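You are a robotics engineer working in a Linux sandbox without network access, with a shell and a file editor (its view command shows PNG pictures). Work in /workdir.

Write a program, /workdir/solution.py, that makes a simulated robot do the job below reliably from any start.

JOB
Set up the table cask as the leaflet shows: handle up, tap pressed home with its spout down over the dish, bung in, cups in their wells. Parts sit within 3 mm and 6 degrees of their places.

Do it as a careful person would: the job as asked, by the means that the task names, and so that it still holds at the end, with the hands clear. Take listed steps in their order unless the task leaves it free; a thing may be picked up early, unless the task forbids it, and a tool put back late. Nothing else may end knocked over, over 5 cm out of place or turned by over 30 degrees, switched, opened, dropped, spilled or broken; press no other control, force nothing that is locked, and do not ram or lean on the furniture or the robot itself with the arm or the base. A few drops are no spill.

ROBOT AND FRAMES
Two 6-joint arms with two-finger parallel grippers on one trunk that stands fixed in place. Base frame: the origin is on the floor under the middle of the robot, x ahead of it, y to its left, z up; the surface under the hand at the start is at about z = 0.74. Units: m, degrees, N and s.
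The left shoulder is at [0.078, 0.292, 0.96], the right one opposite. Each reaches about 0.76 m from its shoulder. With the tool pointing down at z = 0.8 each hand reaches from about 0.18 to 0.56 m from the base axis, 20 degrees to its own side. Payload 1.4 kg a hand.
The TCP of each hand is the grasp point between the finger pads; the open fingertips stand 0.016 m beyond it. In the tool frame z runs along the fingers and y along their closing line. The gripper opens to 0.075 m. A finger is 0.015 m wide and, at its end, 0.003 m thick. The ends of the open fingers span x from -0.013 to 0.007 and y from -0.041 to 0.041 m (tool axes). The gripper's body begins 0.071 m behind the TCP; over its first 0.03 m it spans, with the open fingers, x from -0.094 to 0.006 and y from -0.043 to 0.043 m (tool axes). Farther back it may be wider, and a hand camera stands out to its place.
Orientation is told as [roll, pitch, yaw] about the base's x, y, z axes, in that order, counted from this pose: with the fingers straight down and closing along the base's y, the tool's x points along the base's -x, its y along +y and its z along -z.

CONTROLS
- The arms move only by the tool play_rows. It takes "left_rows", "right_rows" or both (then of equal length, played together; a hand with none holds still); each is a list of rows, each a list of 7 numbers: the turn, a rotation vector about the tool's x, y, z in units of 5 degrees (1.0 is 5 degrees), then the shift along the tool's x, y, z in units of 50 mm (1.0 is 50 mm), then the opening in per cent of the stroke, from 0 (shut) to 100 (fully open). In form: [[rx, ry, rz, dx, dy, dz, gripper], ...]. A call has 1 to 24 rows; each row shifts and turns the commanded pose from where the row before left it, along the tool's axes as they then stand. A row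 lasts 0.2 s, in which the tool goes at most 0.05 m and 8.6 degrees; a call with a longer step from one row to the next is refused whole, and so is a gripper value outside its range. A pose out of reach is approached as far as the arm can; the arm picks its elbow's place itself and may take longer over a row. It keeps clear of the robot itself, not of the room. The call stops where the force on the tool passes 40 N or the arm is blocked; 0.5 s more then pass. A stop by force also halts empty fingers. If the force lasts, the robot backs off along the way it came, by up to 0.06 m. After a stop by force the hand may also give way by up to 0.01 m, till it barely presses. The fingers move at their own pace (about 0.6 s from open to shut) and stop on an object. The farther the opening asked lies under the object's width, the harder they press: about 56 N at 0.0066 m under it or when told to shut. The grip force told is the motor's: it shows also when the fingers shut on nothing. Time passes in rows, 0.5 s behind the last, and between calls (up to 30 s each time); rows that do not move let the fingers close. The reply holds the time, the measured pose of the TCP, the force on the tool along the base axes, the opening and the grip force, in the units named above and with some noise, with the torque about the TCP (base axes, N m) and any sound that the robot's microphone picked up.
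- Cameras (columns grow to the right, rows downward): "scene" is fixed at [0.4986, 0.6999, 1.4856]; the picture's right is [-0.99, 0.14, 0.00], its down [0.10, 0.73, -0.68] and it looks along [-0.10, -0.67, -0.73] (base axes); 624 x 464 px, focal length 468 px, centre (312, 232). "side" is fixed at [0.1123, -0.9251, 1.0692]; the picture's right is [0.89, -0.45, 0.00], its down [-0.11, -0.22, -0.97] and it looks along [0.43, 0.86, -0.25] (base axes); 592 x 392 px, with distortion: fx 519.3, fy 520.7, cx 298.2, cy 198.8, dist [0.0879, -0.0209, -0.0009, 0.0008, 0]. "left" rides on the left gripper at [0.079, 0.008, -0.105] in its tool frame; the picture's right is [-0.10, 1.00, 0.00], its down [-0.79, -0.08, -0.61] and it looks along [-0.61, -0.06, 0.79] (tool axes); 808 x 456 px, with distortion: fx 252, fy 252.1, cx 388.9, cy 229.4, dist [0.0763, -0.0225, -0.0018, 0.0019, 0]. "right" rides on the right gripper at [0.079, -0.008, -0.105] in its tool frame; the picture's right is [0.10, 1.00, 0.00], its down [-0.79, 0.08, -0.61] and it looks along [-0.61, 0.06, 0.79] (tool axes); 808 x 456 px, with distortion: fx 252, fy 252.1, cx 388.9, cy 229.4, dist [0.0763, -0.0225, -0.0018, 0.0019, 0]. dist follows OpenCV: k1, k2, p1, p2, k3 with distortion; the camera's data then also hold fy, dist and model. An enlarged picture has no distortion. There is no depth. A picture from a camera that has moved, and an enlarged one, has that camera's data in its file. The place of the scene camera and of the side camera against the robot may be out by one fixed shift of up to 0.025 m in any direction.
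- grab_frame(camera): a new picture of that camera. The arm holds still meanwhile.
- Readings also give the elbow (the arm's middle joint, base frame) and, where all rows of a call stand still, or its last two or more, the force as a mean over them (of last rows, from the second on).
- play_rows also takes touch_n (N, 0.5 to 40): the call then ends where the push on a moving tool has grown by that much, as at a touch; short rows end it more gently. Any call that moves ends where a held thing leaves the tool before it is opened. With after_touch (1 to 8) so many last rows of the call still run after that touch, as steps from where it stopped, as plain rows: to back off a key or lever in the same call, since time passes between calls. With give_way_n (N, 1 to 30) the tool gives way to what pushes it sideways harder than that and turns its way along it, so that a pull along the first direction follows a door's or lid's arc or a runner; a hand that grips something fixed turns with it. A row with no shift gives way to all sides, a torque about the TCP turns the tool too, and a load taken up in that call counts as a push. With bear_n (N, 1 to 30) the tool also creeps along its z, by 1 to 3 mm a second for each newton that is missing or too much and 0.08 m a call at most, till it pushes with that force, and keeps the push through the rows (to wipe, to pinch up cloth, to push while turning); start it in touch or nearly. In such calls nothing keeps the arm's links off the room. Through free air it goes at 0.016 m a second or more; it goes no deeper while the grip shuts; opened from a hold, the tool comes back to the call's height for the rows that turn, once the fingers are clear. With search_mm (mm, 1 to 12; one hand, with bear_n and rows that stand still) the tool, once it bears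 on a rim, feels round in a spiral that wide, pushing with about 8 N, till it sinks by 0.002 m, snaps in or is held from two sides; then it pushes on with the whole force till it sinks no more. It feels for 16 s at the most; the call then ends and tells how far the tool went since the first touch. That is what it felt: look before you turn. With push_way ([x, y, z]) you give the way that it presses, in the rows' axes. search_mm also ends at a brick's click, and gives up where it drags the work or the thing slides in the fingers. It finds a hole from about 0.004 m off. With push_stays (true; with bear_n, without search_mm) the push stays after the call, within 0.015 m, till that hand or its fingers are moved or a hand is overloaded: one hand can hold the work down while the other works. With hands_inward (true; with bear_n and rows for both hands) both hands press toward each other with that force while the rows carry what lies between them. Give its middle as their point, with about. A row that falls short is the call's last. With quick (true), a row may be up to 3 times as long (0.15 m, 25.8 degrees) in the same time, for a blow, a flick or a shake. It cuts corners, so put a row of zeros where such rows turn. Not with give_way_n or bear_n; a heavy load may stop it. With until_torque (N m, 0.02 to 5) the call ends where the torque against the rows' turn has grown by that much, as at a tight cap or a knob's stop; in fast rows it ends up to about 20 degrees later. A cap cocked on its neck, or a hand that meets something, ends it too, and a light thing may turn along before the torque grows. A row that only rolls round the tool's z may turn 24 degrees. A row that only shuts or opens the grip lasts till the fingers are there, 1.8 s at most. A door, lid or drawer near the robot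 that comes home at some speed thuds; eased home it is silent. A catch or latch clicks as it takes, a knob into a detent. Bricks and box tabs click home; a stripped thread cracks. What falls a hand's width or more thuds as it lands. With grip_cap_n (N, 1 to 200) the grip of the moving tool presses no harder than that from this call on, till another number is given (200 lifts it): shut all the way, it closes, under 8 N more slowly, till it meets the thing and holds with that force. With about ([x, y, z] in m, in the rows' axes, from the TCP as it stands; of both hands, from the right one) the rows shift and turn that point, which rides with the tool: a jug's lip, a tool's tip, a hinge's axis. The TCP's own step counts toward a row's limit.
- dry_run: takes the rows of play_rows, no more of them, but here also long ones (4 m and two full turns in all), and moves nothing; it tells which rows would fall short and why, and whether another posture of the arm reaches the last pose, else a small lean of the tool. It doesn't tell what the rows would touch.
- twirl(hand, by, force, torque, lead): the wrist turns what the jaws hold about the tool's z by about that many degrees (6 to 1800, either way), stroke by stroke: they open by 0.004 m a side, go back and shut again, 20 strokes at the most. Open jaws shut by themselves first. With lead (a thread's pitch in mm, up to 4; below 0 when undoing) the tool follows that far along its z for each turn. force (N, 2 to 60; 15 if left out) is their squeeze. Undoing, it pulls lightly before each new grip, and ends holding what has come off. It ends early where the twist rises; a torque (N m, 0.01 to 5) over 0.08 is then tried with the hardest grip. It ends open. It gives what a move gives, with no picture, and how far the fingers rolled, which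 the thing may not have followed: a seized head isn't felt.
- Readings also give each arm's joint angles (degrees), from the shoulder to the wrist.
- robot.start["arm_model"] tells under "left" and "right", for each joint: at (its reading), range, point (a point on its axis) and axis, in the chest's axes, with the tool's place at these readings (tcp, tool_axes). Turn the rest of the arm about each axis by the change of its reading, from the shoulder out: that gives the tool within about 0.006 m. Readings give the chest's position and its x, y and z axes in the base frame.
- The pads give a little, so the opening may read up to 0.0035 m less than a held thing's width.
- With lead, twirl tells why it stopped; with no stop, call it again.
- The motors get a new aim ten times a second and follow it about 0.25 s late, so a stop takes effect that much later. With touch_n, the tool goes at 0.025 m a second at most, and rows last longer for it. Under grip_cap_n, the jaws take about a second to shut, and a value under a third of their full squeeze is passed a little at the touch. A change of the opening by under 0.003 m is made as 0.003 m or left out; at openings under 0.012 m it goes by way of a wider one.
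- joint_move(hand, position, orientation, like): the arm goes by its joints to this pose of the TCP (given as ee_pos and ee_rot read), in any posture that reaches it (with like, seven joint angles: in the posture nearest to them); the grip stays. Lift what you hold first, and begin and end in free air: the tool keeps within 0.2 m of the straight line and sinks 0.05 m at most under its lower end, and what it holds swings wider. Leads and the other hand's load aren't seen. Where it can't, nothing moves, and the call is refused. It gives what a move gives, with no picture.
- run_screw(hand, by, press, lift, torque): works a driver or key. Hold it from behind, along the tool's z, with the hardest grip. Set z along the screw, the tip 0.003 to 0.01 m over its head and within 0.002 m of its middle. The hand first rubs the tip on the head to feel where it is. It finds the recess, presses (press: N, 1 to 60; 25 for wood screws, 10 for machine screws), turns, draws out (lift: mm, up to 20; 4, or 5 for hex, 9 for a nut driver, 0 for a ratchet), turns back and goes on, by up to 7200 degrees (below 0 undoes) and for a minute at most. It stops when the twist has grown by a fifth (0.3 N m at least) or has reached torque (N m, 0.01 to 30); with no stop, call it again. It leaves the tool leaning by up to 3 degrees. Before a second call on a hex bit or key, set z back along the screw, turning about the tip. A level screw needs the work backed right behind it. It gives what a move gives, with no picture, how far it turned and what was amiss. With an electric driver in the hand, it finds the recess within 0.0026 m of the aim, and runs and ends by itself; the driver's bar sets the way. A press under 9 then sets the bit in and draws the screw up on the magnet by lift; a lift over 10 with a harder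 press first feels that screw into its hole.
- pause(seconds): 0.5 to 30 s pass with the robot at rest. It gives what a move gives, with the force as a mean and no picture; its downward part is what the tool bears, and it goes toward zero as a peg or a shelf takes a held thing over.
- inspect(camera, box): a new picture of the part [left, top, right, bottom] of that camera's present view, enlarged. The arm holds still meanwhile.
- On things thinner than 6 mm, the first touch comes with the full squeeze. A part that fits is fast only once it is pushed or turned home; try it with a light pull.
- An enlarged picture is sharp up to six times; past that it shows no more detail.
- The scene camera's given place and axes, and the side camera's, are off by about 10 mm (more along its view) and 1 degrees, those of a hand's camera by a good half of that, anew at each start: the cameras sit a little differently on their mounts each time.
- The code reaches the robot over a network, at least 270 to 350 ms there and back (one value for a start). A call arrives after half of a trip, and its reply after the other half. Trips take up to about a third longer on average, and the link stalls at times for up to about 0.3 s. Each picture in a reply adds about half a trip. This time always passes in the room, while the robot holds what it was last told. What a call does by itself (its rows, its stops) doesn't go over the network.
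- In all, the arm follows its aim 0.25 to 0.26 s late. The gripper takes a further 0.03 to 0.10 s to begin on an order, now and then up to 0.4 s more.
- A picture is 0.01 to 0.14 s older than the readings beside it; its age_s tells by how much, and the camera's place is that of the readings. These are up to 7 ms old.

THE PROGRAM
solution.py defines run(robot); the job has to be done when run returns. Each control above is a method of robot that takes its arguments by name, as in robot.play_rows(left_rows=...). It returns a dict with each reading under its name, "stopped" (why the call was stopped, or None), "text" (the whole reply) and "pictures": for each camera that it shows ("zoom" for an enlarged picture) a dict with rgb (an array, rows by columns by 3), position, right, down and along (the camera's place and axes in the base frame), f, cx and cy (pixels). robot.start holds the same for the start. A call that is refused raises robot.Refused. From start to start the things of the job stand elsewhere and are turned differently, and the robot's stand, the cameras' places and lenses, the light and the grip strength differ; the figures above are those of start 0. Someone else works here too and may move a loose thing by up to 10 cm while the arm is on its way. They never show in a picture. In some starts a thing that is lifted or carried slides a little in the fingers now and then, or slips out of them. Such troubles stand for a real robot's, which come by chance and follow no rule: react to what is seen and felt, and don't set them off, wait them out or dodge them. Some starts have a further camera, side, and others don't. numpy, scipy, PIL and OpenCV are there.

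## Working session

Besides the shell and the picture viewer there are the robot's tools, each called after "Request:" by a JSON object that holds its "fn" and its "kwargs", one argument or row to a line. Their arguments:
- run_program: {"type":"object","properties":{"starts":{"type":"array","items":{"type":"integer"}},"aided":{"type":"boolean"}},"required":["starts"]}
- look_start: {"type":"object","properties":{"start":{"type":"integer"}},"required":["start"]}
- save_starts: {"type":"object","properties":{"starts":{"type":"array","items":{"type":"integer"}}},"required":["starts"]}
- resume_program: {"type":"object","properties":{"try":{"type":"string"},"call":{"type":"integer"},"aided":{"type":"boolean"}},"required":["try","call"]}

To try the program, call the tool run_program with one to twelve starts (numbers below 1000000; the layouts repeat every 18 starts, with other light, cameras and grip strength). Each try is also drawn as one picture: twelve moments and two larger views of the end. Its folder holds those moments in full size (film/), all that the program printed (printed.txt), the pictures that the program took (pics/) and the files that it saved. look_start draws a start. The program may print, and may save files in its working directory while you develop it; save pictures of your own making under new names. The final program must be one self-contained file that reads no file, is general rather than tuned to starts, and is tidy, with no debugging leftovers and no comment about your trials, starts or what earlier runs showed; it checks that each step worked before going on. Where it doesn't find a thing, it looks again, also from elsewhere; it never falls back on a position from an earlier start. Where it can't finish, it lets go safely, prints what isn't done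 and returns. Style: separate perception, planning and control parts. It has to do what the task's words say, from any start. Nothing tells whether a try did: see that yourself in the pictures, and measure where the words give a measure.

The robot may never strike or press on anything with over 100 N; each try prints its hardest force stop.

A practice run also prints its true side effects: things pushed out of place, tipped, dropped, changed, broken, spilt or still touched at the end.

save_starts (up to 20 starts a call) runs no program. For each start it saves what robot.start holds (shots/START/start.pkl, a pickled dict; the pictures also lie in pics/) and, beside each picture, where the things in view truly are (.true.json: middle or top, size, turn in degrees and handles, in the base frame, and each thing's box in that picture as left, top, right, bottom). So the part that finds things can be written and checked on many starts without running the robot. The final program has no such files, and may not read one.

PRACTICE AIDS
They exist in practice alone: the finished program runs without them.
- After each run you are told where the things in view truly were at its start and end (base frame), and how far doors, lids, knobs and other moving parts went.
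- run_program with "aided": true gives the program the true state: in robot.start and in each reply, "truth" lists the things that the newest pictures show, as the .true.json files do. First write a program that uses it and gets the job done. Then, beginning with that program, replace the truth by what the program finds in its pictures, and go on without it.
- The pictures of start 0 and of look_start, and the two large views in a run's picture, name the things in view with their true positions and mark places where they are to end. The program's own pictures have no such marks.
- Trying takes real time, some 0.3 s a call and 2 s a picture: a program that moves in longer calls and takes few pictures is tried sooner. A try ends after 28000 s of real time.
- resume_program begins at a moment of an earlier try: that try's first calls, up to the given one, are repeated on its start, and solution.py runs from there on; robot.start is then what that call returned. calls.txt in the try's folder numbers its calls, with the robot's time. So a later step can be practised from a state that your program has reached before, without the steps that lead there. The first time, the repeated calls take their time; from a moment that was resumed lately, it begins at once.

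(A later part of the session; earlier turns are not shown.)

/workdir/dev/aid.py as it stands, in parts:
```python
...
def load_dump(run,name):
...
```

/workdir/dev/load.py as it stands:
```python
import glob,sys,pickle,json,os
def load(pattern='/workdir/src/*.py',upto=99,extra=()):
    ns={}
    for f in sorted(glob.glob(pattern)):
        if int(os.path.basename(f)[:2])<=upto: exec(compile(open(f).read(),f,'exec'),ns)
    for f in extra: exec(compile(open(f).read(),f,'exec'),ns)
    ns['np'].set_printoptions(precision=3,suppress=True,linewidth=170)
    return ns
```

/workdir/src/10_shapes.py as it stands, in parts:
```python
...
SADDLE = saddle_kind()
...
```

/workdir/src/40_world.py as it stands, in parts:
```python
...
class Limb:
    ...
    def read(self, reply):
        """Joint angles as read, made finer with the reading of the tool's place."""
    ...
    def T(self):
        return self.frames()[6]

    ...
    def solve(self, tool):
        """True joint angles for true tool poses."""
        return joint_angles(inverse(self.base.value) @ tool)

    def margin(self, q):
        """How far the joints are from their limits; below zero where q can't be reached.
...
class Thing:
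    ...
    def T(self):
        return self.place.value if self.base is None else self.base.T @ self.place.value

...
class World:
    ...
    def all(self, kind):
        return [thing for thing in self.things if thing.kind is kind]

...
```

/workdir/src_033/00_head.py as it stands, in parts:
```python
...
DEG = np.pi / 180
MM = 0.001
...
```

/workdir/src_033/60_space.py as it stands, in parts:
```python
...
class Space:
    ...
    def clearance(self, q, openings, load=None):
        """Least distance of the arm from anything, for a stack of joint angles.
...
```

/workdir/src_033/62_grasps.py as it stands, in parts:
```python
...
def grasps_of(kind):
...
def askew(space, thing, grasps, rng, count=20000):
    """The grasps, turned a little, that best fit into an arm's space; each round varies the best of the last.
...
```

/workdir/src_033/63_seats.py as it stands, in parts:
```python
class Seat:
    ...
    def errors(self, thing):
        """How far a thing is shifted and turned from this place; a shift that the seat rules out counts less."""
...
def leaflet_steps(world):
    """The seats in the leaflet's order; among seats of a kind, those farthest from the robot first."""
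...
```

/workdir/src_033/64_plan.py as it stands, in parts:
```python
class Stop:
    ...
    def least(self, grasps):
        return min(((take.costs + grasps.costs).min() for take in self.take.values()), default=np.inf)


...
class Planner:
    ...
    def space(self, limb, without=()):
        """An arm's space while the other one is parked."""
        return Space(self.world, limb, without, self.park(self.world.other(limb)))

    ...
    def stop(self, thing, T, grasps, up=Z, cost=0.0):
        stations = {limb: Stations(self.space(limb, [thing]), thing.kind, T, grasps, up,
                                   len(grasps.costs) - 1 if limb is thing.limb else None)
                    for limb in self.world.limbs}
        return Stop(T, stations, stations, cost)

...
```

```bash
cd /workdir; cat src/70_arm.py; cat dev/lg.sh dev/tr.sh dev/pre.py
```

```text
# ======================================================================================
# Control: moving a soft arm along true joint angles
# ======================================================================================

DROOP = np.array([0, 0.2, 0.15, 0, 0, 0]) * DEG
FRICTION = np.array([0.35, 0.5, 0.7, 0.8, 0.55, 0.55]) * DEG
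FRICTION_PER_LOAD = np.array([0, 0.08, 0, 0, 0, 0]) * DEG
ROCKING = np.array([0.95, 2.4, -1.9, 1.7, 1.3, 1.2]) * DEG
SHAKING = 0.6 * ROCKING * (-1) ** (np.add.outer(np.arange(20), [3, 0, 0, 0, 3, 3]) // 2)
SCATTER = np.array([0.1, 0.17, 0.2, 0.13, 0.06, 0.08]) * DEG
EXTRA_DELAY = np.array([0, 0, 0, 0.1, 0.1, 0.1])
ROW_TIME = 0.2
FAST, BRISK, SLOW, GENTLE = 0.16, 0.08, 0.04, 0.03
EVERY_JOINT = np.ones(6, bool)
NO_FORCE = np.zeros(3)


class Trouble(Exception):
    """Something did not go as planned; the step can be tried again."""


class Bumped(Trouble):
    """The arm has met something."""


class Blocked(Bumped):
    """The arm was stopped for lagging far behind its aim."""


class Stumped(Trouble):
    """There is no plan, and little hope that another try finds one."""


class Strayed(Trouble):
    def __init__(self, thing):
        super().__init__(f'the {thing.kind.name} is not where it was')
        self.thing = thing


class Arm:
    """Commands for one arm.

    droop is how far its joints would hang off their aims without friction. exit is the way back to
    free air while the hand is at work among things. gripped is the opening at which the jaws
    took hold. snapped tells that a part was heard to go home.
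    """

    def __init__(self, robot, world, limb):
        self.robot, self.world, self.limb = robot, world, limb
        self.droop = DROOP
        self.friction = FRICTION.copy()
        self.grip = 100.0
        self.gripped = 0.0
        self.exit = None
        self.snapped = False

    def note(self, reply):
        for limb in self.world.limbs:
            limb.note(reply)
        self.snapped |= 'snap' in reply['text']

    def told_tool(self, aims):
        return self.limb.root @ link_frames(aims)[..., 6, :, :]

    def take_over(self):
        """Gives the arm its present place as an absolute aim, from which the rows then count."""
        limb = self.limb
        aim = np.clip(self.aims(limb.q), JOINT_LOW - 2 * DEG, JOINT_HIGH + 2 * DEG)
        tool = self.told_tool(aim)
        angles = Rotation.from_matrix(tool[:3, :3] * [-1, 1, -1]).as_euler('xyz', degrees=True)
        with contextlib.suppress(self.robot.Refused):
            reply = self.robot.joint_move(hand=limb.name, position=tool[:3, 3].tolist(),
                                          orientation=angles.tolist(), like=limb.as_told(aim))
            limb.aim = limb.read(reply) if reply['stopped'] else aim
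            self.note(reply)

    def rows(self, aims):
        """The rows that lead from the present aim through these."""
        tools = self.told_tool(np.r_[[self.limb.aim], aims])
        moves = pose_twist(inverse(tools[:-1]) @ tools[1:])
        return np.c_[moves[:, 3:] / (5 * DEG), moves[:, :3] / (50 * MM), np.full(len(moves), self.grip)]

    def play(self, aims, partner=None, partner_aims=None, **options):
        """Leads the motors through these aims, a row each. Raises Trouble if the arm is stopped.

        The other arm, if given as partner, goes through aims of its own in the same rows.
        """
        arms = [self, partner] if partner else [self]
        paths = np.clip([aims, partner_aims] if partner else [aims], JOINT_LOW - 2 * DEG, JOINT_HIGH + 2 * DEG)
        steps = [np.array([arm.limb.aim for arm in arms])]
        for step in np.swapaxes(paths, 0, 1):
            for count in itertools.count(2):
                parts = np.linspace(steps[-1], step, count)
                moves = pose_twist(inverse(self.told_tool(parts[:-1])) @ self.told_tool(parts[1:]))
                if norm(moves[..., :3]).max() < 48 * MM and norm(moves[..., 3:]).max() < 8.3 * DEG:
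                    break
            steps += list(parts[1:])
        for first in range(1, len(steps), 24):
            part = dict(zip(arms, np.swapaxes(steps[first:first + 24], 0, 1)))
            rows = {arm.limb.name + '_rows': arm.rows(part[arm]).tolist() for arm in arms}
            reply = self.robot.play_rows(**rows, **options)
            for arm in arms:
                arm.limb.aim = arm.limb.read(reply) if reply['stopped'] else part[arm][-1]
            self.note(reply)
            reason = reply['stopped']
            if reason:
                for arm in arms:
                    arm.take_over()
                raise (Trouble if 'left the tool' in reason else Blocked if 'blocked' in reason else Bumped)(reason)

    def rest(self, seconds=0.6):
        self.note(self.robot.pause(seconds=seconds))

    def jaws(self, opening, force=200):
        self.grip = float(np.clip(100 * opening / STROKE, 0, 100))
        self.play([self.limb.aim] * 3, grip_cap_n=force)

    def holds(self):
        """Whether the jaws still have what they took."""
        return self.limb.opening > max(0.35 * self.gripped, 0.6 * MM)

    def aims(self, q, ways=0, force=NO_FORCE, point=np.zeros(3)):
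        """Aims that bring the joints to the true angles q, each moving the way given by ways.

        With force, the point of the hand (in the tool's frame) also presses with it.
        """
        limb = self.limb
        frames = link_frames(q)

        def torques_of(force, point):
            return joint_torques(frames, frames[..., 6, :3, :3] @ point + frames[..., 6, :3, 3], force)

        weight = own_weight(frames)
        load = sum(torques_of(thing.kind.mass * GRAVITY, apply(inverse(limb.T), thing.middle))
                   for thing in self.world.riders(limb))
        lead = (ways * (self.friction + FRICTION_PER_LOAD * abs(weight + load)) - self.droop
                + (torques_of(force, point) - load) / STIFFNESS)
        return q - limb.error(weight - STIFFNESS * lead) + lead

    def learn_droop(self, change):
        self.droop = DROOP + np.clip(self.droop + change - DROOP, -1.8 * DEG, 1.8 * DEG)

    def bearable(self, aim, q):
        """A call that ends with the arm far behind its aim counts as blocked. Gives an aim near enough to q."""
        reading = q - self.limb.error(self.limb.torques)
        lag = pose_twist(inverse(self.told_tool(reading)) @ self.told_tool(aim))
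        excess = max(norm(lag[:3]) / (40 * MM), norm(lag[3:]) / (5.8 * DEG))
        return reading + (aim - reading) / excess if excess > 1 else aim

    def follow(self, path, speed=FAST):
        """Goes from where the arm is through the true joint angles of path."""
        path = np.r_[[self.limb.q], path]
        lengths = np.maximum(joint_distance(path[1:], path[:-1]),
                             norm(np.diff(path[:, 3:], axis=0)) * 0.27)
        total = np.r_[0, np.cumsum(lengths)]
        if total[-1] < 0.2 * MM:
            return
        count = 1 + int(total[-1] / (speed * ROW_TIME))
        paces = np.r_[0.5, np.ones(count), 0.6, 0.3] if speed > SLOW else np.ones(count)
        marks = np.r_[0, np.cumsum(paces)] / paces.sum() * total[-1]
        q = np.stack([np.interp(marks, total, column) for column in path.T], -1)
        steps = np.diff(q, axis=0)
        ways, way = [], np.zeros(6)
        for step in steps:
            way = np.clip(way + step / (0.12 * DEG), -1, 1)
            ways.append(way)
        ahead = np.r_[steps[1:], np.zeros((1, 6))] * EXTRA_DELAY / ROW_TIME
        aims = self.aims(q[1:], np.array(ways)) + ahead
        for end in [*range(17, len(aims) - 1, 18), len(aims) - 1]:
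            last = aims[end]
            eased = self.bearable(last, q[end + 1])
            self.play([*aims[end - end % 18:end], *[last] * (2 if eased is last else 5), eased])
        if speed == SLOW:
            beyond = np.clip(self.limb.q - q[-1], -0.6 * DEG, 0.6 * DEG) * (abs(q[-1] - q[0]) > 1.2 * DEG)
            self.learn_droop(0.25 * beyond)
            self.friction -= 0.25 * beyond * way

    def go(self, path):
        """Follows a close-set path through free air. If it meets something, it goes back a little."""
        def reached():
            return joint_distance(path, self.limb.q).argmin()

        def there():
            return abs(self.limb.q - path[-1]).max() < 3 * DEG

        try:
            for _ in range(2):
                self.follow(path[min(reached() + 1, len(path) - 1):])
                if not there():
                    self.rest(1.5)
                if there():
                    return
                self.take_over()
            raise Bumped('the arm does not follow')
        except Bumped:
            self.follow(path[reached()::-1][1:9], BRISK)
            raise

    def angles_for(self, tools, point=np.zeros(3)):
        q = self.limb.reach(tools, point)
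        if np.any(self.limb.margin(q) < -1 * DEG):
            raise Trouble('out of reach')
        return q

    def glide(self, tool, speed=SLOW):
        """Goes the straight way to a pose of the tool."""
        start = self.limb.T
        shares = np.linspace(0, 1, 3 + int(norm(tool[:3, 3] - start[:3, 3]) / (10 * MM)))[1:]
        self.follow(self.angles_for(part_way(start, tool, shares)), speed)

    def withdraw(self, distance):
        """Goes back along exit, as far as the arm can."""
        way, self.exit = self.exit, None
        for share in (1, 0.7, 0.4):
            tool = shift(way * distance * share) @ self.limb.T
            if self.limb.margin(self.limb.reach(tool)) > 0:
                return self.glide(tool)

    def relax(self):
        """Stays in place with no push left in the motors."""
        self.play([self.bearable(self.aims(self.limb.q), self.limb.q)] * 2)

    def rock(self, q, joints=EVERY_JOINT):
        """Rocks some joints about q with a dying swing, which friction can't stop far from q."""
        limb = self.limb
        middle = self.aims(np.where(joints, q, limb.q))
        swing = np.repeat(np.r_[np.linspace(1, 0.37, 10) * (-1) ** np.arange(10), 0], 2)
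        self.play(middle + swing[:, None] * ROCKING * joints)
        self.learn_droop(0.5 * np.clip(limb.q - q, -0.6 * DEG, 0.6 * DEG) * joints)

    def levers(self, point):
        """How a point of the hand and the hand's turn change with each joint."""
        frames = self.limb.frames()
        return jacobian(frames, apply(frames[6], point))

    def settle(self, tool, tolerance):
        """Rocks those joints into place that keep the tool from this pose."""
        for _ in range(3):
            q = self.angles_for(tool)
            if norm(tool[:3, 3] - self.limb.T[:3, 3]) > tolerance:
                off = abs(q - self.limb.q) * norm(self.levers(np.zeros(3))[:3].T)
                self.rock(q, off > min(0.4 * tolerance, 0.9 * off.max()))

    def lead_joint(self, point, way):
        """The joint that, turning alone, takes a point of the hand most nearly along way."""
        levers = self.levers(point)[:3].T
        return int(np.argmax(abs(unit(levers) @ way) * (norm(levers) > 0.1) - [0, 0, 0, 0.1, 0.1, 1]))

    def line_up(self, tool, point, way, gap, tolerance, tries=10):
        """Stands gap short of a pose, so that one joint alone can take a point of the hand there.

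        Gives how far the point would miss its place.
        """
        limb = self.limb
        tool = limb.frames(self.angles_for(tool, point))[6]
        lead = self.lead_joint(point, way)
        others = np.arange(6) != lead
        for attempt in range(tries + 1):
            J = self.levers(point)
            drive = J[:, lead] / (J[:3, lead] @ way)
            miss = np.r_[apply(tool, point) - apply(limb.T, point),
                         turn_vector(tool[:3, :3] @ limb.T[:3, :3].T)]
            ahead = miss[:3] @ way
            miss -= drive * ahead
            J = J - np.outer(drive, way @ J[:3])
            placed = 0.6 * gap < ahead < 2 * gap and norm(miss[3:]) < 1.3 * DEG
            if placed and norm(miss[:3]) < tolerance or attempt == tries:
                return norm(miss[:3])
            if not placed or norm(miss[:3]) > 5 * MM:
                q = self.angles_for(tool)
                q[lead] -= gap / (self.levers(point)[:3, lead] @ way)
                self.rock(q, others if 0.6 * gap < ahead < 2 * gap else EVERY_JOINT)
                continue
            options = []
            for count in (1, 2, 3):
                for joints in map(list, itertools.combinations(np.flatnonzero(others), count)):
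                    scale = np.r_[np.ones(3), np.full(3, tolerance / (1.5 * DEG))]
                    A, b = J[:, joints] * scale[:, None], miss * scale
                    step = np.linalg.lstsq(A, b, rcond=None)[0]
                    options.append((np.sum((A @ step - b) ** 2) + np.sum((A * SCATTER[joints]) ** 2), joints, step))
            _, joints, step = min(options, key=lambda option: option[0])
            q = limb.q
            q[joints] += step
            self.rock(q, np.isin(np.arange(6), joints))

    def advance(self, point, way, distance):
        """Takes a point of the hand along way by turning one joint, while friction holds the rest."""
        limb = self.limb
        lead = self.lead_joint(point, way)
        step = np.eye(6)[lead] * distance / (self.levers(point)[:3, lead] @ way)
        shares = np.r_[np.linspace(0, 1, 3 + int(distance / (5 * MM))), 1, 1]
        goal = limb.q + step
        self.play(self.aims(limb.q + shares[:, None] * step, np.sign(step)))
        for _ in range(3):
            if (goal - limb.q)[lead] / step[lead] * distance > 2 * MM:
                self.play([limb.aim + np.sign(step) * 0.3 * DEG] * 2)

    def press(self, tool, point, force):
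        """Goes to a pose while a point of the hand presses with a force; shaking overcomes friction."""
        start, q = self.limb.q, self.angles_for(tool, point)
        shares = np.minimum(np.arange(1, 21) / 10, 1)[:, None]
        aims = self.aims(start + shares * (q - start), 0, shares * force, point)
        with contextlib.suppress(Blocked):
            self.play(np.r_[aims + SHAKING, aims[-1:], [self.aims(q)] * 2])
#!/bin/bash
# lg.sh RUN [from-pattern] : condensed log
grep -v "mark 0" /workdir/runs/$1/log.txt | sed 's/np.float64//g; s/array//g; s/; the commanded pose is now the measured one//; s/  */ /g' | awk -v p="${2:-.}" '$0~p{f=1} f' | cut -c1-${W:-190}
#!/bin/bash
# tr.sh RUNNO : troubles of a batch
for d in /workdir/runs/$1_start*; do echo "== ${d##*start}"; grep "TROUBLE\|TRUTH\|SOUND\|STOPPED\|missed\|FETCH" $d/log.txt | awk '!(/TRUTH/ && seen[$4 $5 $6 $7]++)' | grep -v "snap\|hand): the arm was blocked$" | sed 's/np.float64//g; s/array//g; s/  */ /g; s/; the commanded pose is now the measured one//' | cut -c1-150; done
import sys,time,glob; sys.path.insert(0,'/workdir/dev')
from load import load
globals().update(load(extra=['/workdir/dev/aid.py']))
```

```bash
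cd /workdir; W=170 bash dev/lg.sh 034_start60 "Tapping" | head -90
```

```text
(no output)
```

```bash
cd /workdir; grep -n "gives way\|TROUBLE\|SOUND" runs/034_start60/log.txt | cut -c1-150 | head; cat dev/dbg.py
```

```text
59: 314    719 TROUBLE the cask has slid in the fingers @ ['run', 'enter', 'check_grip']
74: 405    923 TROUBLE the tap is not where it was @ ['bring', 'pick', 'see']
80: 432    992 TROUBLE the tap has slid in the fingers @ ['run', 'approach', 'check_grip']
98: 552   1333 SOUND heard: snap
108: 594   1432 TROUBLE the cask has slid in the fingers @ ['empty_hands', 'put_down', 'check_grip']
118: 610   1466 TROUBLE no way to bring the saddle @ ['attempt', 'fill', 'bring']
121: 610   1466 TROUBLE no way to bring the saddle @ ['attempt', 'fill', 'bring']
124: 610   1466 TROUBLE no way to bring the saddle @ ['attempt', 'fill', 'bring']
148: 731   1735 TROUBLE the saddle is not where it was @ ['run', 'check', 'see']
import time, traceback
from PIL import Image
np.set_printoptions(precision=3,suppress=True,linewidth=170)
NAMES={'cask plinth':PLINTH,'cask saddle':SADDLE,'table cask':CASK,'wooden bung':BUNG,'drip dish':DISH,'tasting cup':CUP,'brass tap':TAP,'tap block':BLOCK,'saddle rack':RACK}
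class D: job=None; n=0; t=0; calls=0; log=None; reply=None; t0=time.time(); rocks=0
def log(*a):
    if D.log is None: D.log=open('log.txt','w')
    print(f'{D.calls:4d} {D.t:6.0f}',*a,file=D.log,flush=True)
def say(*a): log(*a); print(D.calls,*a)
def tw(A,B): return (pose_twist(inverse(A)@B)/np.repeat([MM,DEG],3)).round(1)
def wrap(cls,name):
    old=getattr(cls,name)
    def deco(f): setattr(cls,name,lambda s,*a,**k:f(lambda:old(s,*a,**k),s,*a,**k))
    return deco
def save(camera,picture,tag=''):
    w=D.job.world; im=np.ascontiguousarray(picture.rgb.copy()); scr=w.screens(camera); C=inverse(camera.T)
    for th in w.known():
        o=Outline(th.kind.mesh,C@th.T,picture,scr(th),300)
        if len(o)==0: continue
        off,st=edge_peaks(picture,o,3); good=(st*np.exp(-0.5*off**2)).max(1)>0.15
        for u,g in zip(o.pixels,good): cv2.circle(im,tuple(np.round(u*16).astype(int)),12,(0,255,0) if g else (255,0,255),-1,cv2.LINE_AA,4)
    Image.fromarray(im).save(f'v{D.calls:04d}{tag}_{camera.name}.jpg',quality=85)
def dump(tag=''):
    import pickle
    w=D.job.world; ix=lambda b:None if b is None else ('L',w.limbs.index(b)) if isinstance(b,Limb) else ('T',w.things.index(b))
    pickle.dump(dict(f=w.filter.save(),things=[(ix(t.base),t.known) for t in w.things],limbs=[(l.aim,l.reading,l.torques,l.opening) for l in w.limbs],homes={w.things.index(k):v for k,v in D.job.homes.items()},
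        start=D.start,sockets=[(t.socket,t.tumbled) for t in w.things],arms=[(a.droop,a.friction,a.grip,a.gripped,a.exit) for a in D.job.hands.arms.values()],calls=D.calls),open(f'w{D.calls:04d}{tag}.pkl','wb'))
LAST={}
def check_truth(truth):
    for t in truth:
        if t['name'] in NAMES and 'centre' in t:
            c=np.array(t['centre']); best=None
            for x in D.job.world.all(NAMES[t['name']]):
                p=apply(x.T,x.kind.points)
                for m in (x.middle,(p.min(0)+p.max(0))/2):
                    if best is None or norm(c-m)<norm(best[1]): best=x,c-m
            x,d=best
            if x.known and norm(d-LAST.get(x,np.zeros(3)))>12*MM: LAST[x]=d; log('      TRUTH',t['name'],c,'off',(d/MM).round())
class Proxy:
    def __init__(s,r): s.r=r; s.start=r.start; s.Refused=r.Refused
    def __getattr__(s,k):
        def f(**kw):
            r=getattr(s.r,k)(**kw); D.calls+=1; D.t=r.get('t',D.t)
            if k!='inspect': D.reply=r
            elif r.get('truth') and D.job.seats:
                try: check_truth(r['truth'])
                except Exception as e: log('truth?',e)
            if r.get('stopped'): log('STOPPED',k,r['stopped'].replace('stopped in row','row').split(';')[0][:90])
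            for l in r['text'].split('\n'):
                if 'sound' in l.lower() or 'heard' in l.lower(): log('SOUND',l[:100])
            return r
        return f
@wrap(Eyes,'track')
def _(old,s,thing,shots,upsets):
    T=thing.T; m=old(); main=len(upsets)>2
    if main and (m is None or m<0.8 or far_apart(T,thing.T,4*MM,6*DEG)) or m==0: log('    track',thing.kind.name,'main' if main else 'mark',m and round(m,2),[c.name for c,_ in shots],tw(T,thing.T))
    if main and m is not None and m<0.7:
        for c,p in shots: save(c,p)
    return m
@wrap(Finder,'identify')
def _(old,s,things,camera,middle):
    th=old(); log('  identify',camera.name,things[-1].kind.name,middle[:2],'->',th and (th.kind.name,th.middle,round(yaw_of(th.T)/DEG),th.T[2,:3].round(1))); return th
@wrap(Job,'survey')
def _(old,s):
    old(); out=''
    for t in s.robot.start.get('truth',[]):
        if t['name'] in NAMES:
            d=[norm((x.middle-t['centre'])[:2]) for x in s.world.all(NAMES[t['name']]) if x.known]
            if not d or min(d)>0.008: out+=f" {t['name']} {d and round(min(d)*1e3)}"
    say('survey missing',[t.kind.name for t in s.missing()],'off:',out)
    for c in s.world.cameras: save(c,s.eyes.zoom(c),'s')
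    dump('s')
@wrap(Job,'fetch')
def _(old,s,thing): log('FETCH',thing.kind.name,thing.middle); old(); log('  fetched',thing.middle)
@wrap(Hands,'put_down')
def _(old,s,thing,move,by_sight=True): old(); log('  put down',thing.kind.name,'air' if move.in_air else 'table',tw(move.goal,thing.T))
@wrap(Arm,'follow')
def _(old,s,path,*a,**k):
    q0=s.limb.q; old(); d=(s.limb.q-path[-1])/DEG
    if abs(d).max()>3: log('    lag',s.limb.name,d.round(1),'path',(np.r_[[q0],path[-3:]]/DEG).round().astype(int).tolist(),D.reply['text'].split('\n')[0][:150])
@wrap(Hands,'grasp')
def _(old,s,thing,move,*a):
    try: old()
    except Strayed: log('    missed? soft',getattr(D,'soft',None),'want',round(move.width/MM,1),'opening',round(move.limb.opening/MM,1),tw(thing.T@move.grasp,move.limb.T)); raise
@wrap(Arm,'jaws')
def _(old,s,opening,force=200):
    old()
    if force==FEELING_GRIP: D.soft=round(s.limb.opening/MM,1)
@wrap(Eyes,'find_handle')
def _(old,s,cask): T=cask.T; old(); log('  find_handle',tw(T,cask.T))
@wrap(Eyes,'find_in_hand')
def _(old,s,th): T=th.T; r=old(); log('  find_in_hand',r,tw(T,th.T)); return r
@wrap(Tapping,'push_home')
def _(old,s):
    l=s.helper.limb; log('    helper',l.name,'most',round(most_force(l,l.q,counter_force(s.cask.T,l.T))),l.T[:3,2].round(1),'pusher',round(most_force(s.limb,s.limb.q,-s.seat.up))); dump('p'); n=D.pushes=0; r=old()
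    say('tap',r,'at',s.seat.forces[D.pushes-1],'N drift',round(s.cradle.errors(s.cask)[0]/MM)); return r
@wrap(Job,'recover')
def _(old,s,trouble): dump('t'); D.troubles=getattr(D,'troubles',0)+1; log('TROUBLE',trouble,'@',[f.name for f in traceback.extract_tb(trouble.__traceback__) if f.name not in('_','<lambda>')][-3:]); return old()
@wrap(Job,'fill')
def _(old,s,seat):
    log('FILL',seat.kind.name,seat.T[:3,3]); dump(); old()
    th=min(s.world.all(seat.kind),key=lambda t:seat.errors(t)[0]); e=seat.errors(th); log('  =>',f'{e[0]/MM:.1f} mm {e[1]/DEG:.1f} deg',tw(seat.T,th.T))
    if not seat.holds(th): log('off',seat.kind.name,tw(seat.T,th.T))
@wrap(Planner,'next_move')
def _(old,s,thing,seat,before=None):
    t=time.time(); m=old()
    log('  plan',m and (m.limb.name,''.join('A' if x.giver else 'T' for x in m.via),round(m.cost,1),round(m.width/MM),(m.grasp[:3,3]/MM).round(),m.grasp[:3,2].round(1)),f'{time.time()-t:.0f}s'); return m
@wrap(Hands,'pick')
def _(old,s,thing,move): D.soft=None; old(); log('  picked',D.soft,round(move.limb.opening/MM,1),tw(move.grasp,inverse(thing.place.value)))
@wrap(Hands,'tow')
def _(old,s,base,handle,move):
    T=base.T; g=move.goal@inverse(handle.T)@T; log('TOW',base.kind.name,tw(T,g),move.limb.name,move.width); old(); say('towed',base.kind.name,tw(T,g)[[0,1,5]],'got',tw(T,base.T)[[0,1,5]])
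@wrap(Arm,'rock')
def _(old,s,*a): D.rocks+=1; return old()
@wrap(Arm,'line_up')
def _(old,s,tool,point,way,gap,tol,tries=10):
    n=D.rocks; m=old()
    if tries: D.last=f'    line_up J{s.lead_joint(point,way)+1} {D.rocks-n} rocks {m/MM:.2f}'
    else: log(D.last,f'seen {m/MM:.2f}')
    return m
@wrap(Seating,'look_after_push')
def _(old,s):
    old(); w=s.hands.world; pl=w.one(PLINTH); x=''; D.pushes=getattr(D,'pushes',0)+1
    if s.seat.kind is TAP: x=f" cask {tw(pl.T@CASK_SEAT,s.seat.base.T)} sad {[round(float(np.arcsin((inverse(pl.T)@t.T)[1,2])/DEG),1) for t in w.all(SADDLE)]}"
    log('    pushed',tw(s.seat.base.T@s.place,s.thing.T),x)
def slim(st):
    st={k:v for k,v in st.items() if k!='text'}; st['pictures']={k:{**p,'rgb':p['rgb'].shape} for k,p in st['pictures'].items()}; return st
def fat(st):
    st=dict(st); st['pictures']={k:{**p,'rgb':np.zeros(p['rgb'],np.uint8)} for k,p in st['pictures'].items()}; return st
def restore(j,d):
    w=j.world; w.filter.restore(d['f'])
    for t,(b,k) in zip(w.things,d['things']):
        t.known=k; t.base=None if b is None else (w.limbs if b[0]=='L' else w.things)[b[1]]
        if t.limb: t.limb.held=t
    for t,v in zip(w.things,d.get('sockets',[(None,False)]*14)): t.socket,t.tumbled=v
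    for l,v in zip(w.limbs,d['limbs']): l.aim,l.reading,l.torques,l.opening=v
    for a in j.hands.arms.values(): a.grip=0 if a.limb.held else 100*a.limb.opening/STROKE; a.gripped=a.limb.opening
    for a,v in zip(j.hands.arms.values(),d.get('arms',[])): a.droop,a.friction,a.grip,a.gripped,a.exit=v
    j.homes={w.things[k]:v for k,v in d['homes'].items()}; j.seats=leaflet_steps(w); D.calls=d['calls']
STATE=None
def experiment(j): j.finish()
def run(robot):
    p=Proxy(robot)
    if STATE:
        import pickle,base64,zlib
        d=pickle.loads(zlib.decompress(base64.b64decode(STATE))); D.start=d['start']; p.start=fat(D.start); D.job=j=Job(p); restore(j,d)
    else: D.start=slim(robot.start); D.job=j=Job(p)
    try: experiment(j) if STATE else j.run()
    finally:
        say('errors',' '.join(f"{s.kind.name[:3]} {min(s.errors(t) for t in j.world.all(s.kind))[0]/MM:.1f}/{min(s.errors(t) for t in j.world.all(s.kind))[1]/DEG:.1f}" for s in j.seats),f'troubles {getattr(D,"troubles",0)} t {D.t:.0f} real {time.time()-D.t0:.0f}')
```

```bash
cd /workdir; sed -n 66,175p runs/034_start60/log.txt | grep -v "mark 0" | sed 's/np.float64//g; s/array//g; s/  */ /g' | cut -c1-170
```

```text
 356 795 FILL tap [0.501 0.117 0.844]
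 356 795 plan ('left', 'A', (37.9), 4, ([19., 21., 28.]), ([-1. , -0.2, 0. ])) 16s
 374 852 picked 5.4 4.0 [-1.6 -0.1 1.6 -0.3 0.4 0.2]
 374 852 plan ('left', 'A', (34.8), 6, ([17., 22., 28.]), ([-1. , -0.2, 0. ])) 1s
 379 863 put down tap air [ 1.5 0.9 -1.4 -1. -0.8 -0.6]
 379 863 plan ('right', '', (26.5), 18, ([-0., -1., 43.]), ([-0., 0., -1.])) 3s
 402 923 track tap main 0 ['scene', 'side', 'right'] [ 0. 0. -0. 0. 0. 0.]
 405 923 track tap main 0 ['scene', 'side', 'right'] [0. 0. 0. 0. 0. 0.]
 405 923 TROUBLE the tap is not where it was @ ['bring', 'pick', 'see']
 408 923 track tap main 0.71 ['scene', 'side', 'right'] [-8.3 -0.5 2.6 -0.5 1.6 -7.3]
 408 923 find_in_hand True [-8.3 -0.5 2.6 -0.5 1.6 -7.3]
 408 923 FILL tap [0.501 0.117 0.844]
 408 923 plan ('right', '', (19.5), 19, ([ 0., 1., 41.]), ([ 0., -0., -1.])) 4s
 432 992 track tap main 0.88 ['scene', 'side', 'right'] [ -0.2 -0.2 0.4 -0.1 -0.7 -14.1]
 432 992 TROUBLE the tap has slid in the fingers @ ['run', 'approach', 'check_grip']
 440 1002 FILL tap [0.501 0.117 0.844]
 440 1002 plan ('left', 'A', (34.0), 48, ([-10., 1., 31.]), ([ 0.9, -0.2, -0.3])) 26s
 459 1058 track tap main 0.88 ['side', 'left'] [ 0.4 -1. -1.7 -0.7 0.9 -5.9]
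 459 1058 picked None 46.1 [-0.8 1.4 -2.3 6.4 -0.4 -1.7]
 459 1058 plan ('right', '', (17.9), 18, ([ 0., 0., 43.]), ([-0. , -0.2, -1. ])) 2s
 482 1123 picked None 16.6 [ 0.5 -0.1 -0.3 -0.1 -1.2 -0.2]
 482 1123 plan ('right', '', (14.8), 19, ([ 0., -0., 43.]), ([-0. , -0.1, -1. ])) 1s
 513 1200 line_up J3 3 rocks 0.07 seen 2.04
 518 1218 line_up J3 3 rocks 0.43 seen 1.01
 530 1272 line_up J3 10 rocks 1.23 seen 1.18
 535 1289 line_up J3 3 rocks 0.43 seen 0.61
 536 1293 helper left most 16 [ 0.3 -0.9 -0.3] pusher 57
 539 1298 pushed [ 0.3 0.8 3.9 -0.4 0.7 -0.5] cask [ 0.7 2.4 -12.7 1.7 0.3 -1.2] sad [0.2, 10.4]
 542 1306 pushed [ 0.1 0.2 1. -0.9 0.9 -0.5] cask [ 0.6 2.2 -12. 1.6 0.3 -1.5] sad [0.1, 10.1]
 545 1312 pushed [ 0.3 -0.5 1.2 -2.1 -0.1 -0.2] cask [ 0.1 2.9 -12.7 2.6 0.6 -1.4] sad [0.1, 10.1]
 548 1319 pushed [ 0.1 0. 0.8 -0.8 0.5 0.9] cask [ 0.1 2.8 -13.1 2.7 0.5 -1.3] sad [0.2, 10.4]
 551 1326 pushed [ 0.1 0. 0.8 -0.6 1.3 0.8] cask [ 0.7 2.7 -14.1 2.8 -0. -1.4] sad [0.1, 14.9]
 552 1333 SOUND heard: snap
 554 1333 pushed [-0.1 -0.1 -0.6 -0.1 0. 1.1] cask [ 0.1 2.1 -14.2 2.6 0.5 -1.5] sad [0.2, 16.3]
 554 1333 tap True at 22 N drift 14
 560 1347 TRUTH cask saddle [0.633 0.164 0.798] off [16. 6. 2.]
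 564 1347 TRUTH cask saddle [0.633 0.164 0.798] off [ 2. -0. 3.]
 570 1347 => 0.2 mm 1.5 deg [-0.4 -0.1 -0.1 0.3 0.1 1.5]
 570 1347 FILL saddle [0.617 0.158 0.764]
 570 1347 FETCH cask [0.585 0.146 0.881]
 589 1408 picked None 15.5 [-1.5 0. 0.2 0.4 -0.2 -0.2]
 594 1432 track cask main 0.94 ['scene', 'side', 'left'] [ 4.1 -2. -0.8 0.6 -0. 2.6]
 594 1432 TROUBLE the cask has slid in the fingers @ ['empty_hands', 'put_down', 'check_grip']
 598 1437 FILL saddle [0.617 0.158 0.764]
 598 1437 FETCH cask [0.33 0.042 0.84 ]
 610 1466 track cask main 0.97 ['scene', 'side', 'left'] [-0.6 6. 4.2 4.4 0.7 -0.1]
 610 1466 put down cask table [-0. 6.2 2.6 4.3 0.9 -0.1]
 610 1466 fetched [ 0.359 -0.008 0.81 ]
 610 1466 => 13.5 mm 22.0 deg [ 0.4 1.4 4.3 -0.2 34.3 176.5]
 610 1466 off saddle [ 0.4 1.4 4.3 -0.2 34.3 176.5]
 610 1466 FILL saddle [0.618 0.158 0.764]
 610 1466 plan None 0s
 610 1466 TROUBLE no way to bring the saddle @ ['attempt', 'fill', 'bring']
 610 1466 FILL saddle [0.618 0.158 0.764]
 610 1466 plan None 0s
 610 1466 TROUBLE no way to bring the saddle @ ['attempt', 'fill', 'bring']
 610 1466 FILL saddle [0.618 0.158 0.764]
 610 1466 plan None 0s
 610 1466 TROUBLE no way to bring the saddle @ ['attempt', 'fill', 'bring']
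 610 1466 FILL cup [0.559 0.241 0.753]
 610 1466 plan ('left', '', (3.8), 43, ([ 0., -5., 41.]), ([-0. , 0.5, -0.9])) 3s
 626 1514 picked 41.2 40.7 [-0.5 -0. 1.5 0.4 0.1 -0. ]
 626 1514 plan ('left', '', (2.0), 43, ([ 0., -3., 40.]), ([-0. , 0.5, -0.9])) 2s
 637 1540 line_up J2 2 rocks 0.26 seen 1.23
 641 1547 line_up J2 1 rocks 0.45 seen 0.41
 646 1559 pushed [-0.1 -0.8 0.4 -0.2 0.2 -0.1] 
 651 1565 => 0.2 mm 0.3 deg [ -0.2 -0.1 0.2 -0. 0.3 -42.1]
 651 1565 FILL cup [0.625 0.056 0.753]
 651 1565 plan ('left', '', (5.5), 43, ([-5., -4., 47.]), ([ 0.6, 0.4, -0.7])) 2s
 672 1614 picked 41.6 41.0 [ 3.9 -0.1 1.4 -0. 0. 0.1]
 672 1614 plan ('left', '', (3.7), 43, ([-7., -5., 43.]), ([ 0.6, 0.4, -0.7])) 1s
 680 1633 line_up J2 1 rocks 0.59 seen 1.05
 686 1645 pushed [-0.9 0.4 0.2 -0.5 0.3 -0. ] 
 690 1653 => 0.2 mm 0.5 deg [-0.5 -0.1 0.1 0.4 0.2 12. ]
 690 1653 FILL cup [0.475 0.211 0.753]
 690 1653 plan ('left', '', (3.4), 43, ([-5., 0., 40.]), ([ 0.6, -0.1, -0.8])) 3s
 708 1689 picked 42.8 42.3 [-0. 0.1 0.6 -0.1 0.1 0. ]
 708 1689 plan ('left', '', (1.5), 44, ([-4., 1., 40.]), ([ 0.6, -0.1, -0.8])) 3s
 719 1717 line_up J2 2 rocks 0.71 seen 1.01
 724 1728 pushed [-0.4 0.4 0.5 0. -0.1 -0.1] 
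 731 1735 track saddle main 0 ['scene', 'side', 'left'] [-0. 0. 0. 0. 0. 0.]
 731 1735 TROUBLE the saddle is not where it was @ ['run', 'check', 'see']
 740 1749 track saddle main 0 ['scene', 'side', 'left'] [0. 0. 0. 0. 0. 0.]
 743 1758 TRUTH cask saddle [0.64 0.166 0.795] off [23. 8. -1.]
 753 1758 identify scene saddle [ 0.771 -0.508] -> None
 754 1758 identify scene saddle [ 0.77 -0.523] -> None
 755 1758 identify side saddle [0.158 0.078] -> None
 756 1758 identify side saddle [0.169 0.137] -> None
 757 1758 identify left saddle [ 0.694 -0.51 ] -> None
 758 1758 identify left saddle [ 0.556 -0.519] -> None
 759 1758 identify left saddle [ 0.63 -0.517] -> None
 760 1758 identify right saddle [ 0.35 -0.571] -> None
 761 1758 identify right saddle [ 0.489 -0.577] -> None
 762 1758 identify right saddle [ 0.356 -0.511] -> None
 766 1802 identify left saddle [ 0.711 -0.513] -> None
 768 1802 TRUTH cask saddle [0.64 0.166 0.795] off [102. 36. -1.]
 768 1802 TRUTH cask saddle [0.54 0.132 0.796] off [ 2. 2. -0.]
 769 1802 TRUTH cask saddle [0.64 0.166 0.795] off [102. 36. -1.]
 769 1802 TRUTH cask saddle [0.54 0.132 0.796] off [ 2. 2. -0.]
 769 1802 identify left saddle [ 0.698 -0.578] -> None
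 770 1802 identify left saddle [ 0.654 -0.502] -> None
 778 1835 TRUTH cask saddle [0.64 0.166 0.795] off [102. 36. -1.]
 778 1835 TRUTH cask saddle [0.54 0.132 0.796] off [ 2. 2. -0.]
 779 1835 TRUTH cask saddle [0.64 0.166 0.795] off [102. 36. -1.]
 779 1835 TRUTH cask saddle [0.54 0.132 0.796] off [ 2. 2. -0.]
```

```bash
cd /workdir; cat > /tmp/t1.py <<'E'
exec(open('/workdir/dev/pre.py').read())
np.set_printoptions(precision=3,suppress=True,linewidth=170)
w,d=load_dump('034_start60','w0610')
pl=Planner(w); seats=leaflet_steps(w)
for s in w.all(SADDLE): print(s.T[:3,3], s.T[:3,2], s.base and s.base.kind.name, [np.round(np.array(x.errors(s))/[MM,DEG],1) for x in seats[:2]])
s=max(w.all(SADDLE),key=lambda s:s.T[0,3])
grasps=grasps_of(SADDLE)
first=pl.stop(s,s.T,grasps); print('least',first.least(grasps))
for limb in w.limbs:
    sp=pl.space(limb,[s]); tools=((s.T@SADDLE.same)[:,None]@grasps.tools).reshape(-1,4,4)
    q=limb.solve(tools); m=limb.margin(q); print(limb.name,(m>0).sum(),np.nanmax(m)/DEG)
    if (m>0).any(): print(np.sort(sp.clearance(q[m>0],np.tile(grasps.openings,len(SADDLE.same))[m>0]))[::-1][:10]/MM)
t=time.time()
g=sum((askew(pl.space(limb,[s]),s,grasps,pl.rng) for limb in w.limbs),grasps)
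first=pl.stop(s,s.T,g); print('askew least',first.least(g),time.time()-t)
E
OMP_NUM_THREADS=1 python /tmp/t1.py; cat src/60_space.py | sed -n 1,110p
```

```text
[0.539 0.13  0.764] [-0.004 -0.003  1.   ] plinth [array([83.7,  0.4]), array([0.4, 0.4])]
[0.619 0.158 0.768] [0.352 0.127 0.927] plinth [array([13.5, 22. ]), array([97.4, 22. ])]
least inf
left 52 37.02806514968279
[ -4.041  -5.606  -7.383  -7.682 -17.719 -20.911 -20.911 -21.577 -21.577 -22.307]
right 30 4.800356080240052
[-21.127 -21.127 -21.44  -21.44  -21.776 -21.776 -22.472 -22.472 -22.814 -22.814]
askew least 8.83502325130354 2.8387324810028076


# ======================================================================================
# Planning: free space and routes through it
# ======================================================================================

FAR = 35 * MM
ARM_ROOM = 4 * MM
TRAVEL_ROOM = 30 * MM
TABLE_GRAZE = 2 * MM
BATCH = 600


def solid_gap(solids, poses, points, radii=0):
    """Least distance, up to FAR, of some solids from points or balls given in each of the poses."""
    gaps = np.full(len(poses), FAR)
    radii = np.broadcast_to(radii, len(points))
    middle = points.mean(0)
    centres = poses[:, :3, :3] @ middle + poses[:, :3, 3]
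    reach = (norm(points - middle) + radii).max() + FAR
    for solid in solids:
        within = np.flatnonzero(solid.box_distance(centres) < reach)
        for first in range(0, len(within), BATCH):
            near = within[first:first + BATCH]
            moved = apply(poses[near].astype(np.float32), points.astype(np.float32))
            distance = solid.box_distance(moved) - radii
            close = distance < np.minimum(gaps[near], FAR)[:, None]
            distance[close] = solid.distance(moved[close]) - np.broadcast_to(radii, close.shape)[close]
            gaps[near] = np.minimum(gaps[near], distance.min(1))
    return gaps


def hand_gap(gap, tools, openings):
    """Least distance of the fingers and the hand's body from what the function gap measures."""
    jaw = np.multiply.outer(openings, Y / 2)
    body = ARM_BALLS[6]
    return np.min([gap(tools, body[:, :3], body[:, 3] + ARM_ROOM)]
                  + [gap(tools @ shift(side * jaw), points) for side, points in FINGER_POINTS.items()], 0)


def body_gap(solids, T):
    """The function that measures distances from some solids at the pose T."""
    return lambda poses, *balls: solid_gap(solids, inverse(T) @ poses, *balls)


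@functools.cache
def finger_solids(*openings):
    """Solids that cover the fingers at all of these openings, given in millimetres."""
    return [Solid([np.split(finger_mesh(opening * MM, part).triangles, 2)[side] for opening in openings])
            for part in (FINGER[1:4], FINGER[3:]) for side in (0, 1)]


class Space:
    """What one arm may run into: the table, the things, the trunk, itself and the other arm.

    other_q and jaws, if given, stand for the other arm's joint angles and for its openings.
    """

    def __init__(self, world, limb, without=(), other_q=None, jaws=None):
        self.limb = limb
        other = world.other(limb)
        frames = other.frames(other_q)
        jaws = np.round(np.array(jaws or [other.opening]) / MM)
        self.gaps = [body_gap(finger_solids(*jaws), frames[6]), body_gap(TRUNK.solids, np.eye(4))]
        self.gaps += [body_gap(thing.kind.solids, thing.T) for thing in world.known()
                      if not any(map(thing.goes_with, (limb, *without)))]
        self.other = ball_centres(frames)

    def solid_gap(self, poses, points, radii=0):
        return np.min([gap(poses, points, radii) for gap in self.gaps], 0)

    def gap(self, poses, points, radii=0):
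        heights = poses[:, 2, :3] @ points.T + poses[:, 2, 3:] - radii
        gaps = np.minimum(heights.min(1) - TABLE_Z + TABLE_GRAZE, self.solid_gap(poses, points, radii))
        reach = (norm(points) + radii).max() + BALL_RADII + FAR
        near = norm(poses[:, None, :3, 3] - self.other) < reach
        for j in np.flatnonzero(near.any(0)):
            k = near[:, j]
            centres = np.einsum('nij,ni->nj', poses[k, :3, :3], self.other[j] - poses[k, :3, 3])
            apart = cdist(centres, points) - radii - BALL_RADII[j] - ARM_ROOM
            gaps[k] = np.minimum(gaps[k], apart.min(1))
        return gaps

    def clearance(self, q, openings, load=None):
        """Least distance of the arm from anything, for a stack of joint angles.

        load are the points, in the tool's frame, of what the hand carries.
        """
        if len(q) > BATCH:
            halves = zip(np.array_split(q, 2), np.array_split(np.broadcast_to(openings, len(q)), 2))
            return np.concatenate([self.clearance(*half, load) for half in halves])
        frames = self.limb.frames(q)
        gaps = [hand_gap(self.gap, frames[:, 6], openings)]
        for link in (2, 3, 4):
            balls = ARM_BALLS[link]
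            gaps.append(self.gap(frames[:, link], balls[:, :3], balls[:, 3] + ARM_ROOM))
        centres = ball_centres(frames)
        hand, upper = BALL_LINKS == 6, BALL_LINKS < 3
        apart = norm(centres[:, hand, None] - centres[:, None, upper])
        gaps.append(4 * (apart - BALL_RADII[hand, None] - BALL_RADII[upper]).min((1, 2)))
        if load is not None:
            gaps.append(self.gap(frames[:, 6], load))
        return np.min(gaps, 0)


def within_reach(limb, q, thing, distance):
    """For a stack of joint angles, whether the hand could meet a thing shifted level by up to distance."""
    frames = limb.frames(q)
    centres = np.concatenate([ball_centres(frames), frames[:, 6:, :3, 3]], 1)
    radii = np.r_[BALL_RADII, FINGERTIP] + 6 * MM
```

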